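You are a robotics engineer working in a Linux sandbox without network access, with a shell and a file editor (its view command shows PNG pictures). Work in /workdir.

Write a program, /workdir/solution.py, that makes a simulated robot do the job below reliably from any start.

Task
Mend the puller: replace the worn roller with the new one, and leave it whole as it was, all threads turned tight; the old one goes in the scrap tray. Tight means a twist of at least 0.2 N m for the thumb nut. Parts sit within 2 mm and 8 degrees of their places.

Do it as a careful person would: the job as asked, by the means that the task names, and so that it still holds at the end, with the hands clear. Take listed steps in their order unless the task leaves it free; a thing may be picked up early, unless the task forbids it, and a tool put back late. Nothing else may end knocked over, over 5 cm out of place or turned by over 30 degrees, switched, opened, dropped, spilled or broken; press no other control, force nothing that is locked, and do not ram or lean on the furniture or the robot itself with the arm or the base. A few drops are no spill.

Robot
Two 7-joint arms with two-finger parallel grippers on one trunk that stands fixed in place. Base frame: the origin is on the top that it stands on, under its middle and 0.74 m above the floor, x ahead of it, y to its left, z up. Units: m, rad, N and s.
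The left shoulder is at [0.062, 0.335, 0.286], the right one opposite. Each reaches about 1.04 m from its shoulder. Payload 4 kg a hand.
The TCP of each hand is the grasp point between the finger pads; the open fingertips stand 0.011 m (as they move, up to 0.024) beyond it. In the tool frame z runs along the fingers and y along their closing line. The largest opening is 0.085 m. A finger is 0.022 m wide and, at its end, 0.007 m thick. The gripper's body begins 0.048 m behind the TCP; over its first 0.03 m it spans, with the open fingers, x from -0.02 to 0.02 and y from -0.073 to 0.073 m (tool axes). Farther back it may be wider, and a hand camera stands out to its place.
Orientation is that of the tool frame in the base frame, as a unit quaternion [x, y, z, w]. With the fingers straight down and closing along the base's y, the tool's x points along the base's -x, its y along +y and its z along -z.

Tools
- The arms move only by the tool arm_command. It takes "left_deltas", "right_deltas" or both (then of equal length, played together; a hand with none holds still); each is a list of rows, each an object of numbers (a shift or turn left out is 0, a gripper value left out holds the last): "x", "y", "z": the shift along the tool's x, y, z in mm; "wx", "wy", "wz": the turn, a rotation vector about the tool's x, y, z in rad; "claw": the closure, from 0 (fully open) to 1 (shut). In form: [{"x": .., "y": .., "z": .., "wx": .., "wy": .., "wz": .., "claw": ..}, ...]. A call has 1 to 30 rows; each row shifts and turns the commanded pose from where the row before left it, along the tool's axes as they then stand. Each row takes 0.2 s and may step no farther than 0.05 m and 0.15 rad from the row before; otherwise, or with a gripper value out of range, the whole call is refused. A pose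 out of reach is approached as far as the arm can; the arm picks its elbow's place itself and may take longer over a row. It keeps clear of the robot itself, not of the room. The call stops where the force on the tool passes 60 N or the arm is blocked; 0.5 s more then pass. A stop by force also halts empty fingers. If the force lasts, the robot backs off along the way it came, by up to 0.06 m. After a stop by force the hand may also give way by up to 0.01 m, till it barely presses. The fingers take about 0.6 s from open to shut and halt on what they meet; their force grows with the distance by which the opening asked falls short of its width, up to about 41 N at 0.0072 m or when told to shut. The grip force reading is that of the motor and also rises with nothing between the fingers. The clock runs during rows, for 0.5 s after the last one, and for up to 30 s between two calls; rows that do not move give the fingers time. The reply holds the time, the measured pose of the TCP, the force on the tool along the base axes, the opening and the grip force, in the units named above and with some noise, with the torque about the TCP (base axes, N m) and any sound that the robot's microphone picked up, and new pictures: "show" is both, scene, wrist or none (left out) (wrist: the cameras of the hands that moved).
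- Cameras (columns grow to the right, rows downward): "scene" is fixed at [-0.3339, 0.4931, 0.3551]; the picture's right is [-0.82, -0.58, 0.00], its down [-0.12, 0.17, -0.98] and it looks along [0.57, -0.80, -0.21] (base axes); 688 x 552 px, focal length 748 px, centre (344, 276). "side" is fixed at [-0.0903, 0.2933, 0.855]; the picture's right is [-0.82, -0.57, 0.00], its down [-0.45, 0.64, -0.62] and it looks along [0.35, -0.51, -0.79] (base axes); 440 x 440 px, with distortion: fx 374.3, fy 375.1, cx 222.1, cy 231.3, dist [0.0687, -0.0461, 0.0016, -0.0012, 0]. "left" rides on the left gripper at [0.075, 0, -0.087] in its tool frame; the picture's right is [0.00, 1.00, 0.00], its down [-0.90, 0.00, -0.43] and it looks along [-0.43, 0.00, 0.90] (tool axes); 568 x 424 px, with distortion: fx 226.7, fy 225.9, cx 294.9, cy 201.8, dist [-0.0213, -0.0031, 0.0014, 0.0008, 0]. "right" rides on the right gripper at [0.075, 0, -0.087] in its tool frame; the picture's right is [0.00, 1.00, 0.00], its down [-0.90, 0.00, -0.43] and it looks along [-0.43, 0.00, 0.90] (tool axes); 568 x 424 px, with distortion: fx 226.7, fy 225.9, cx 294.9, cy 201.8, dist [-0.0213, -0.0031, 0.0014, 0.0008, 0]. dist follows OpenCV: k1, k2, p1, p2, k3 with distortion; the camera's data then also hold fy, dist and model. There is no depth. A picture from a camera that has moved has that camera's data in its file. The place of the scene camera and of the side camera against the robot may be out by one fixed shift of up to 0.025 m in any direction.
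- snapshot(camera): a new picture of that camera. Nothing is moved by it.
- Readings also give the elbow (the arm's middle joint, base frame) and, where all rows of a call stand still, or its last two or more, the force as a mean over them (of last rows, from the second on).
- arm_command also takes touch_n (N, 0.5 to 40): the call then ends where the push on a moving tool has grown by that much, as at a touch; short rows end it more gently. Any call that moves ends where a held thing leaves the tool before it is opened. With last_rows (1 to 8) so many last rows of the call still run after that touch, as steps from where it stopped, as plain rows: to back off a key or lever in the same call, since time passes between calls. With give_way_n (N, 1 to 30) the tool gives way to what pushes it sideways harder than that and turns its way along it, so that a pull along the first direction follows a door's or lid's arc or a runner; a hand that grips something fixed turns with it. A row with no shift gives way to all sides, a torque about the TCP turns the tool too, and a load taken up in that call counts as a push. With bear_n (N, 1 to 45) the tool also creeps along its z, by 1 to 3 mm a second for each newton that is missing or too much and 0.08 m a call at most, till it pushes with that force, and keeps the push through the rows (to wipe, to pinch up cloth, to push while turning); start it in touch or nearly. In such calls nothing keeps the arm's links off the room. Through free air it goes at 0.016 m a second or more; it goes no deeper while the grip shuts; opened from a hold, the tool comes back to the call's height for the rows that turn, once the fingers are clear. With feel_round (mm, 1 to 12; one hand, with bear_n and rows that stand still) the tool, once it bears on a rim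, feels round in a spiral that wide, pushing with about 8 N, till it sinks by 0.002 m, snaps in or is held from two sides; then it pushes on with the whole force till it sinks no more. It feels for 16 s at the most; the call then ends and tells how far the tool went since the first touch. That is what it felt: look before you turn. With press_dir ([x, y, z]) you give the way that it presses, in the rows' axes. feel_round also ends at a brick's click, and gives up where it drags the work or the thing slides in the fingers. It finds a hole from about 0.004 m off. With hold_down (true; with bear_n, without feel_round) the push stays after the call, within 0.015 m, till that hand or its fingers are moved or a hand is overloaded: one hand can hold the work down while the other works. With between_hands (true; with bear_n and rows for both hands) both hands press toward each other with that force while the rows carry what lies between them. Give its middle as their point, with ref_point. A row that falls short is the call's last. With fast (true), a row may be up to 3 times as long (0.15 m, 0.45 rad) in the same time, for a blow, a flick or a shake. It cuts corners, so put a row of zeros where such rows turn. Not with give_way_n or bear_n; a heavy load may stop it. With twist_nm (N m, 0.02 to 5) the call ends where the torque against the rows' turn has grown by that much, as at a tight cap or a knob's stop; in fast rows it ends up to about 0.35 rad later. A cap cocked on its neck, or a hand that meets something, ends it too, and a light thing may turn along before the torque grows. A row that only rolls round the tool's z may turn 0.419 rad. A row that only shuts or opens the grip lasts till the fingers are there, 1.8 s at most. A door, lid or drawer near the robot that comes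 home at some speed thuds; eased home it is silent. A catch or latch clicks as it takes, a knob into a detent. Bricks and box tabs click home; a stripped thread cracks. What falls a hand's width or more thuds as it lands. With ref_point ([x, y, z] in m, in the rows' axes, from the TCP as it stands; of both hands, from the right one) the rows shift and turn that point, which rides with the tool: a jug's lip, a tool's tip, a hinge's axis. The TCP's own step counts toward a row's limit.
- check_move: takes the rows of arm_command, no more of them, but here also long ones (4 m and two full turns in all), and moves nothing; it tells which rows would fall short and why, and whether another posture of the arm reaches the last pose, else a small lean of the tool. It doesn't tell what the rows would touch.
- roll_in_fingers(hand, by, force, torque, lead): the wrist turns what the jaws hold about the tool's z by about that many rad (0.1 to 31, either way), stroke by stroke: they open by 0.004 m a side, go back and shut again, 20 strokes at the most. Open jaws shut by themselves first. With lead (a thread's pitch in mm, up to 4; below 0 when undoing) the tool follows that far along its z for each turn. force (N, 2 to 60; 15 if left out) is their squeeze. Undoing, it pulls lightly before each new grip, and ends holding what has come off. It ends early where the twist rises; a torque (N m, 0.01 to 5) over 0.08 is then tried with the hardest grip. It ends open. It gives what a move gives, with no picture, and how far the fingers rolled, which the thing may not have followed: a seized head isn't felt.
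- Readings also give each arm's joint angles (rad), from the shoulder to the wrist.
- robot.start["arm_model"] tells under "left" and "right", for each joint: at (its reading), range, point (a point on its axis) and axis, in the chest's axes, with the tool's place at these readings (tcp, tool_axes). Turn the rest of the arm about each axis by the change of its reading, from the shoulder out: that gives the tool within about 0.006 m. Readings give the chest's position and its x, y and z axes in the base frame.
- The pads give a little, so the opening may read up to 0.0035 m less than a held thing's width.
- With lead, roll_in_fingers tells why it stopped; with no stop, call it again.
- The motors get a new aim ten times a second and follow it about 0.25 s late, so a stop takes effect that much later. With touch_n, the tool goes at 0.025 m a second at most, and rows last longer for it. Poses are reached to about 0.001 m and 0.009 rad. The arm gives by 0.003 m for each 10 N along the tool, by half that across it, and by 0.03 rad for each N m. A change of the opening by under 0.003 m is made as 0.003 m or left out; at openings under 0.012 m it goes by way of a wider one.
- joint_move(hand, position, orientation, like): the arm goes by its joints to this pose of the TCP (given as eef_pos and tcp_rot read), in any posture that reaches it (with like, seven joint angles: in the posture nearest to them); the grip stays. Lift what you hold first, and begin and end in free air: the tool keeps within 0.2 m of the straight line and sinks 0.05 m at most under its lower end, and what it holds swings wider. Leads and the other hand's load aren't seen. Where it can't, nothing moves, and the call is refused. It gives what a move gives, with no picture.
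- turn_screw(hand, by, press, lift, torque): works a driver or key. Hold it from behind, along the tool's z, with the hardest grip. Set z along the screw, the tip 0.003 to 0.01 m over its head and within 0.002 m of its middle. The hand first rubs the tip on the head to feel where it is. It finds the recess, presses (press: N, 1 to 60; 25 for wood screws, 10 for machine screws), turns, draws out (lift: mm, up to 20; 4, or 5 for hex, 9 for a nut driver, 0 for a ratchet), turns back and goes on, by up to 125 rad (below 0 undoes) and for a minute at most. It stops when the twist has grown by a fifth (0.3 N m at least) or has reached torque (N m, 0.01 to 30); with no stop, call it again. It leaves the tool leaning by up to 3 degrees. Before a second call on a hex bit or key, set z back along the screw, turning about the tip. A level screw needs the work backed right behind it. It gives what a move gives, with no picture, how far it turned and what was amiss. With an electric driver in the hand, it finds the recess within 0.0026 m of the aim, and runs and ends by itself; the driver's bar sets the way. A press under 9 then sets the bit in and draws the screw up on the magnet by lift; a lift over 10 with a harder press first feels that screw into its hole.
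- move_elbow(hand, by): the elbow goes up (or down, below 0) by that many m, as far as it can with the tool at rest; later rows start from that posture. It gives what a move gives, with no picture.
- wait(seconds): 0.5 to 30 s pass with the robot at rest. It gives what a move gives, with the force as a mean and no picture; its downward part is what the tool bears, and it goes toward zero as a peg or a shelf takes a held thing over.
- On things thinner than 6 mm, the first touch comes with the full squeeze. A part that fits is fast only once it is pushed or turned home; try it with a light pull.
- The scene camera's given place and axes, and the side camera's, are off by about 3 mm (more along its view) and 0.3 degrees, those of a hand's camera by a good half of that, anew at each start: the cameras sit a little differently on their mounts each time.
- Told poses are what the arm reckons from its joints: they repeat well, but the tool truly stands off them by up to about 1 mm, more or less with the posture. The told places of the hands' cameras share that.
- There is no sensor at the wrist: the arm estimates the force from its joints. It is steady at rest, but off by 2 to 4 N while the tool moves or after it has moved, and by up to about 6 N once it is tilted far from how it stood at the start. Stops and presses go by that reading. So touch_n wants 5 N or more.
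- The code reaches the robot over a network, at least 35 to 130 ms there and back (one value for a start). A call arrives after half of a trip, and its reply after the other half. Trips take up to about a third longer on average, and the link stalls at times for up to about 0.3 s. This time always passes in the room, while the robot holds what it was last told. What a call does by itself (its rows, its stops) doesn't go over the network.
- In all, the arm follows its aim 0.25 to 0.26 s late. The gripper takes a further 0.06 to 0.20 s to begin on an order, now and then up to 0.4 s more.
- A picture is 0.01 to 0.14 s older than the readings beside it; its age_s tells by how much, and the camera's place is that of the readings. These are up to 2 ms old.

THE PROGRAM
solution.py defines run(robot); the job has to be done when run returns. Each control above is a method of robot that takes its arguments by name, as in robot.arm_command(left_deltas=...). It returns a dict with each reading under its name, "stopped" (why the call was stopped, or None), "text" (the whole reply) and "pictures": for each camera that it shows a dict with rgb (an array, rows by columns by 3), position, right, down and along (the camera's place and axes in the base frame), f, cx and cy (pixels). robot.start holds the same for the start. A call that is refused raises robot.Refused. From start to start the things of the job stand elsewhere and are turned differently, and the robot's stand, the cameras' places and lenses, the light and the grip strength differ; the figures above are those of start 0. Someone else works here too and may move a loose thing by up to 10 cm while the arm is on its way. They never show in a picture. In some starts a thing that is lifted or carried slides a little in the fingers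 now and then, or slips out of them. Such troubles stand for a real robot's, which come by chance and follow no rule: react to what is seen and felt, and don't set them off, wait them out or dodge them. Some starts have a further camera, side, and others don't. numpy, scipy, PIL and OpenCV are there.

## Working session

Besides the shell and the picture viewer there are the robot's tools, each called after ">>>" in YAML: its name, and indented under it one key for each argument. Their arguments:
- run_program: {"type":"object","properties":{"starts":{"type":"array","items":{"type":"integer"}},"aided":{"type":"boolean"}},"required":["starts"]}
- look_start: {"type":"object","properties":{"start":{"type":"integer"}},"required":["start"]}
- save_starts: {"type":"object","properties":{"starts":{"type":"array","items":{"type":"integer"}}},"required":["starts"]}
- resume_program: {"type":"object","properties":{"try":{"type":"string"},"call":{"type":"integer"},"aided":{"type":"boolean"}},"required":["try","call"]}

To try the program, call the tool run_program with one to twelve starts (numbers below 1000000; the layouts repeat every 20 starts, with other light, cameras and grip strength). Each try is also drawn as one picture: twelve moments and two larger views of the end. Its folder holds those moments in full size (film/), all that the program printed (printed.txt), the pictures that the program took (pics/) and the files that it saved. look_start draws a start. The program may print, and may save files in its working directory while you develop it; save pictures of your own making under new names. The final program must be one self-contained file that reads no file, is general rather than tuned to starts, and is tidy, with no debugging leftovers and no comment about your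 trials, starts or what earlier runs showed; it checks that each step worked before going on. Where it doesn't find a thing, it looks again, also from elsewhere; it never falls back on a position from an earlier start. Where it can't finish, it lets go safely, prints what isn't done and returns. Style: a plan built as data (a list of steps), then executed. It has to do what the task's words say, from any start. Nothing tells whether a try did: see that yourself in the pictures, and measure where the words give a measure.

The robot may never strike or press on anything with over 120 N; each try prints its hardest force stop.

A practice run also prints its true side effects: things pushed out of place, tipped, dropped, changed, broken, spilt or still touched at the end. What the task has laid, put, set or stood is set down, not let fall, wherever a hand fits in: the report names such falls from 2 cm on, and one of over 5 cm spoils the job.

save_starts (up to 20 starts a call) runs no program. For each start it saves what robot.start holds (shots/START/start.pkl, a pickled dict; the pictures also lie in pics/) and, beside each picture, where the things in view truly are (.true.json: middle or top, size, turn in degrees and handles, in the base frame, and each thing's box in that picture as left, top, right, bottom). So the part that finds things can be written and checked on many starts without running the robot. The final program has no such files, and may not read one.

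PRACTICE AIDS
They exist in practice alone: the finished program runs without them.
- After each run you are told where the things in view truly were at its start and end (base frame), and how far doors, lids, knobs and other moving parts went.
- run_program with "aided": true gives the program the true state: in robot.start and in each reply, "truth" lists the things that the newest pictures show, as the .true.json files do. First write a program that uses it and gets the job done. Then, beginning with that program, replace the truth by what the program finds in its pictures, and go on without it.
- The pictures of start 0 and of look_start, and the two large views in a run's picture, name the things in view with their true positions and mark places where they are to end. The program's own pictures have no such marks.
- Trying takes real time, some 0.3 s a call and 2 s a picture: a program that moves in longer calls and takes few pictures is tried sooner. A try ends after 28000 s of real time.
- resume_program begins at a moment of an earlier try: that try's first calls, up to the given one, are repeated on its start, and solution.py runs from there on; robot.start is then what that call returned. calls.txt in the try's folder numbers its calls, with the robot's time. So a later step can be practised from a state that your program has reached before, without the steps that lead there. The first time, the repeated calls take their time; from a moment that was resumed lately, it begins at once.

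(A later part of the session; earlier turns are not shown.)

View /workdir/gears_364.png

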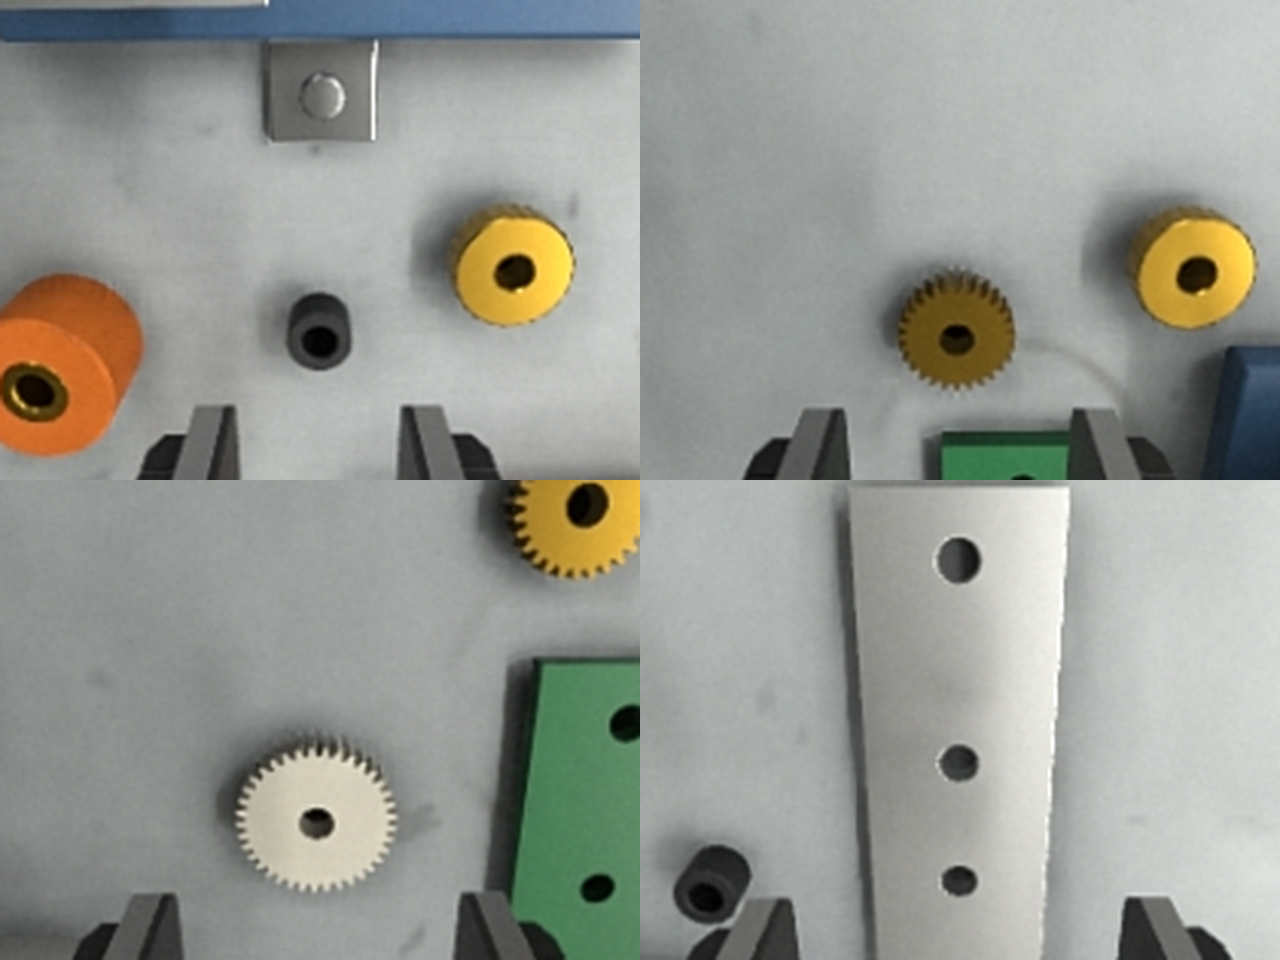

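```bash
cd /workdir && md5sum solution.py final_054.py runs/054_start369/solution.py && grep -n -i -E "open\(|pickle|truth|np\.load|imread|imwrite|debug|trial|start [0-9]|earlier run" solution.py; grep -n "^import\|^from" solution.py; grep -n "^TIGHT" solution.py; sed -n '/^PLAN/,/^$/p' solution.py; python3 -m pyflakes solution.py 2>/dev/null
```

```text
b734b5c85852b1f0a1ba677586092dcf  solution.py
b734b5c85852b1f0a1ba677586092dcf  final_054.py
b734b5c85852b1f0a1ba677586092dcf  runs/054_start369/solution.py
963:        self.reserved[name] = KINDS[name].block(hold.place(self.first_open(self.parking_poses(hold))), 0.004)
1003:            pose = self.first_open(self.ranked(poses, hand_balls(KINDS[name].width + SLACK)))
1125:    def lower_and_open(self):
1225:        self.travel(self.first_open(self.ranked(poses, self.balls() + [0, 0, 0, 0.008], costs=costs, rise=0), rise=0))
1396:    def first_open(self, poses, rise=HOVER):
1483:        pose = self.first_open(self.ranked(poses, hand_balls(0), [name]))
1519:        pose = self.first_open(self.ranked(poses, hand_balls(kind.width + SLACK), [name], costs))
1543:        pose = self.first_open(poses)
1557:            pose = self.first_open(self.ranked(poses, hand_balls(kind.width + SLACK), [name], costs))
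1660:        pose = self.first_open(self.parking_poses(self.hold), rise=0.035)
5:from dataclasses import dataclass
6:from itertools import product
8:import cv2
9:import numpy as np
10:from scipy import ndimage
11:from scipy.spatial.transform import Rotation
843:TIGHT = 0.25        # N m; more than is asked, as the wrist's reading is rough
PLAN = [
    ("make_room",),
    ("balance_colours",),
    ("survey",),
    ("measure_puller",),
    ("reserve_room", "gear cover"),
    ("reserve_room", "bearing plate"),
    ("unscrew", "right thumb nut"),
    ("take_off", "right thumb nut"),
    ("unscrew", "left thumb nut"),
    ("take_off", "left thumb nut"),
    ("take_off", "gear cover"),
    ("take_off", "right spacer"),
    ("take_off", "left spacer"),
    ("take_off", "small gear"),
    ("take_off", "large gear"),
    ("take_off", "bearing plate"),
    ("scrap", "worn roller"),
    ("put_on", "new roller"),
    ("put_on", "bearing plate"),
    ("put_on", "large gear"),
    ("put_on", "small gear"),
    ("put_on", "left spacer"),
    ("put_on", "right spacer"),
    ("put_on", "gear cover"),
    ("put_on", "left thumb nut"),
    ("put_on", "right thumb nut"),
    ("screw_tight", "left thumb nut"),
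    ("screw_tight", "right thumb nut"),
    ("check_work",),
    ("withdraw",),
]
ATTEMPTS, ALL_ATTEMPTS = 18, 80     # how often one step, and all steps together, may fail
```

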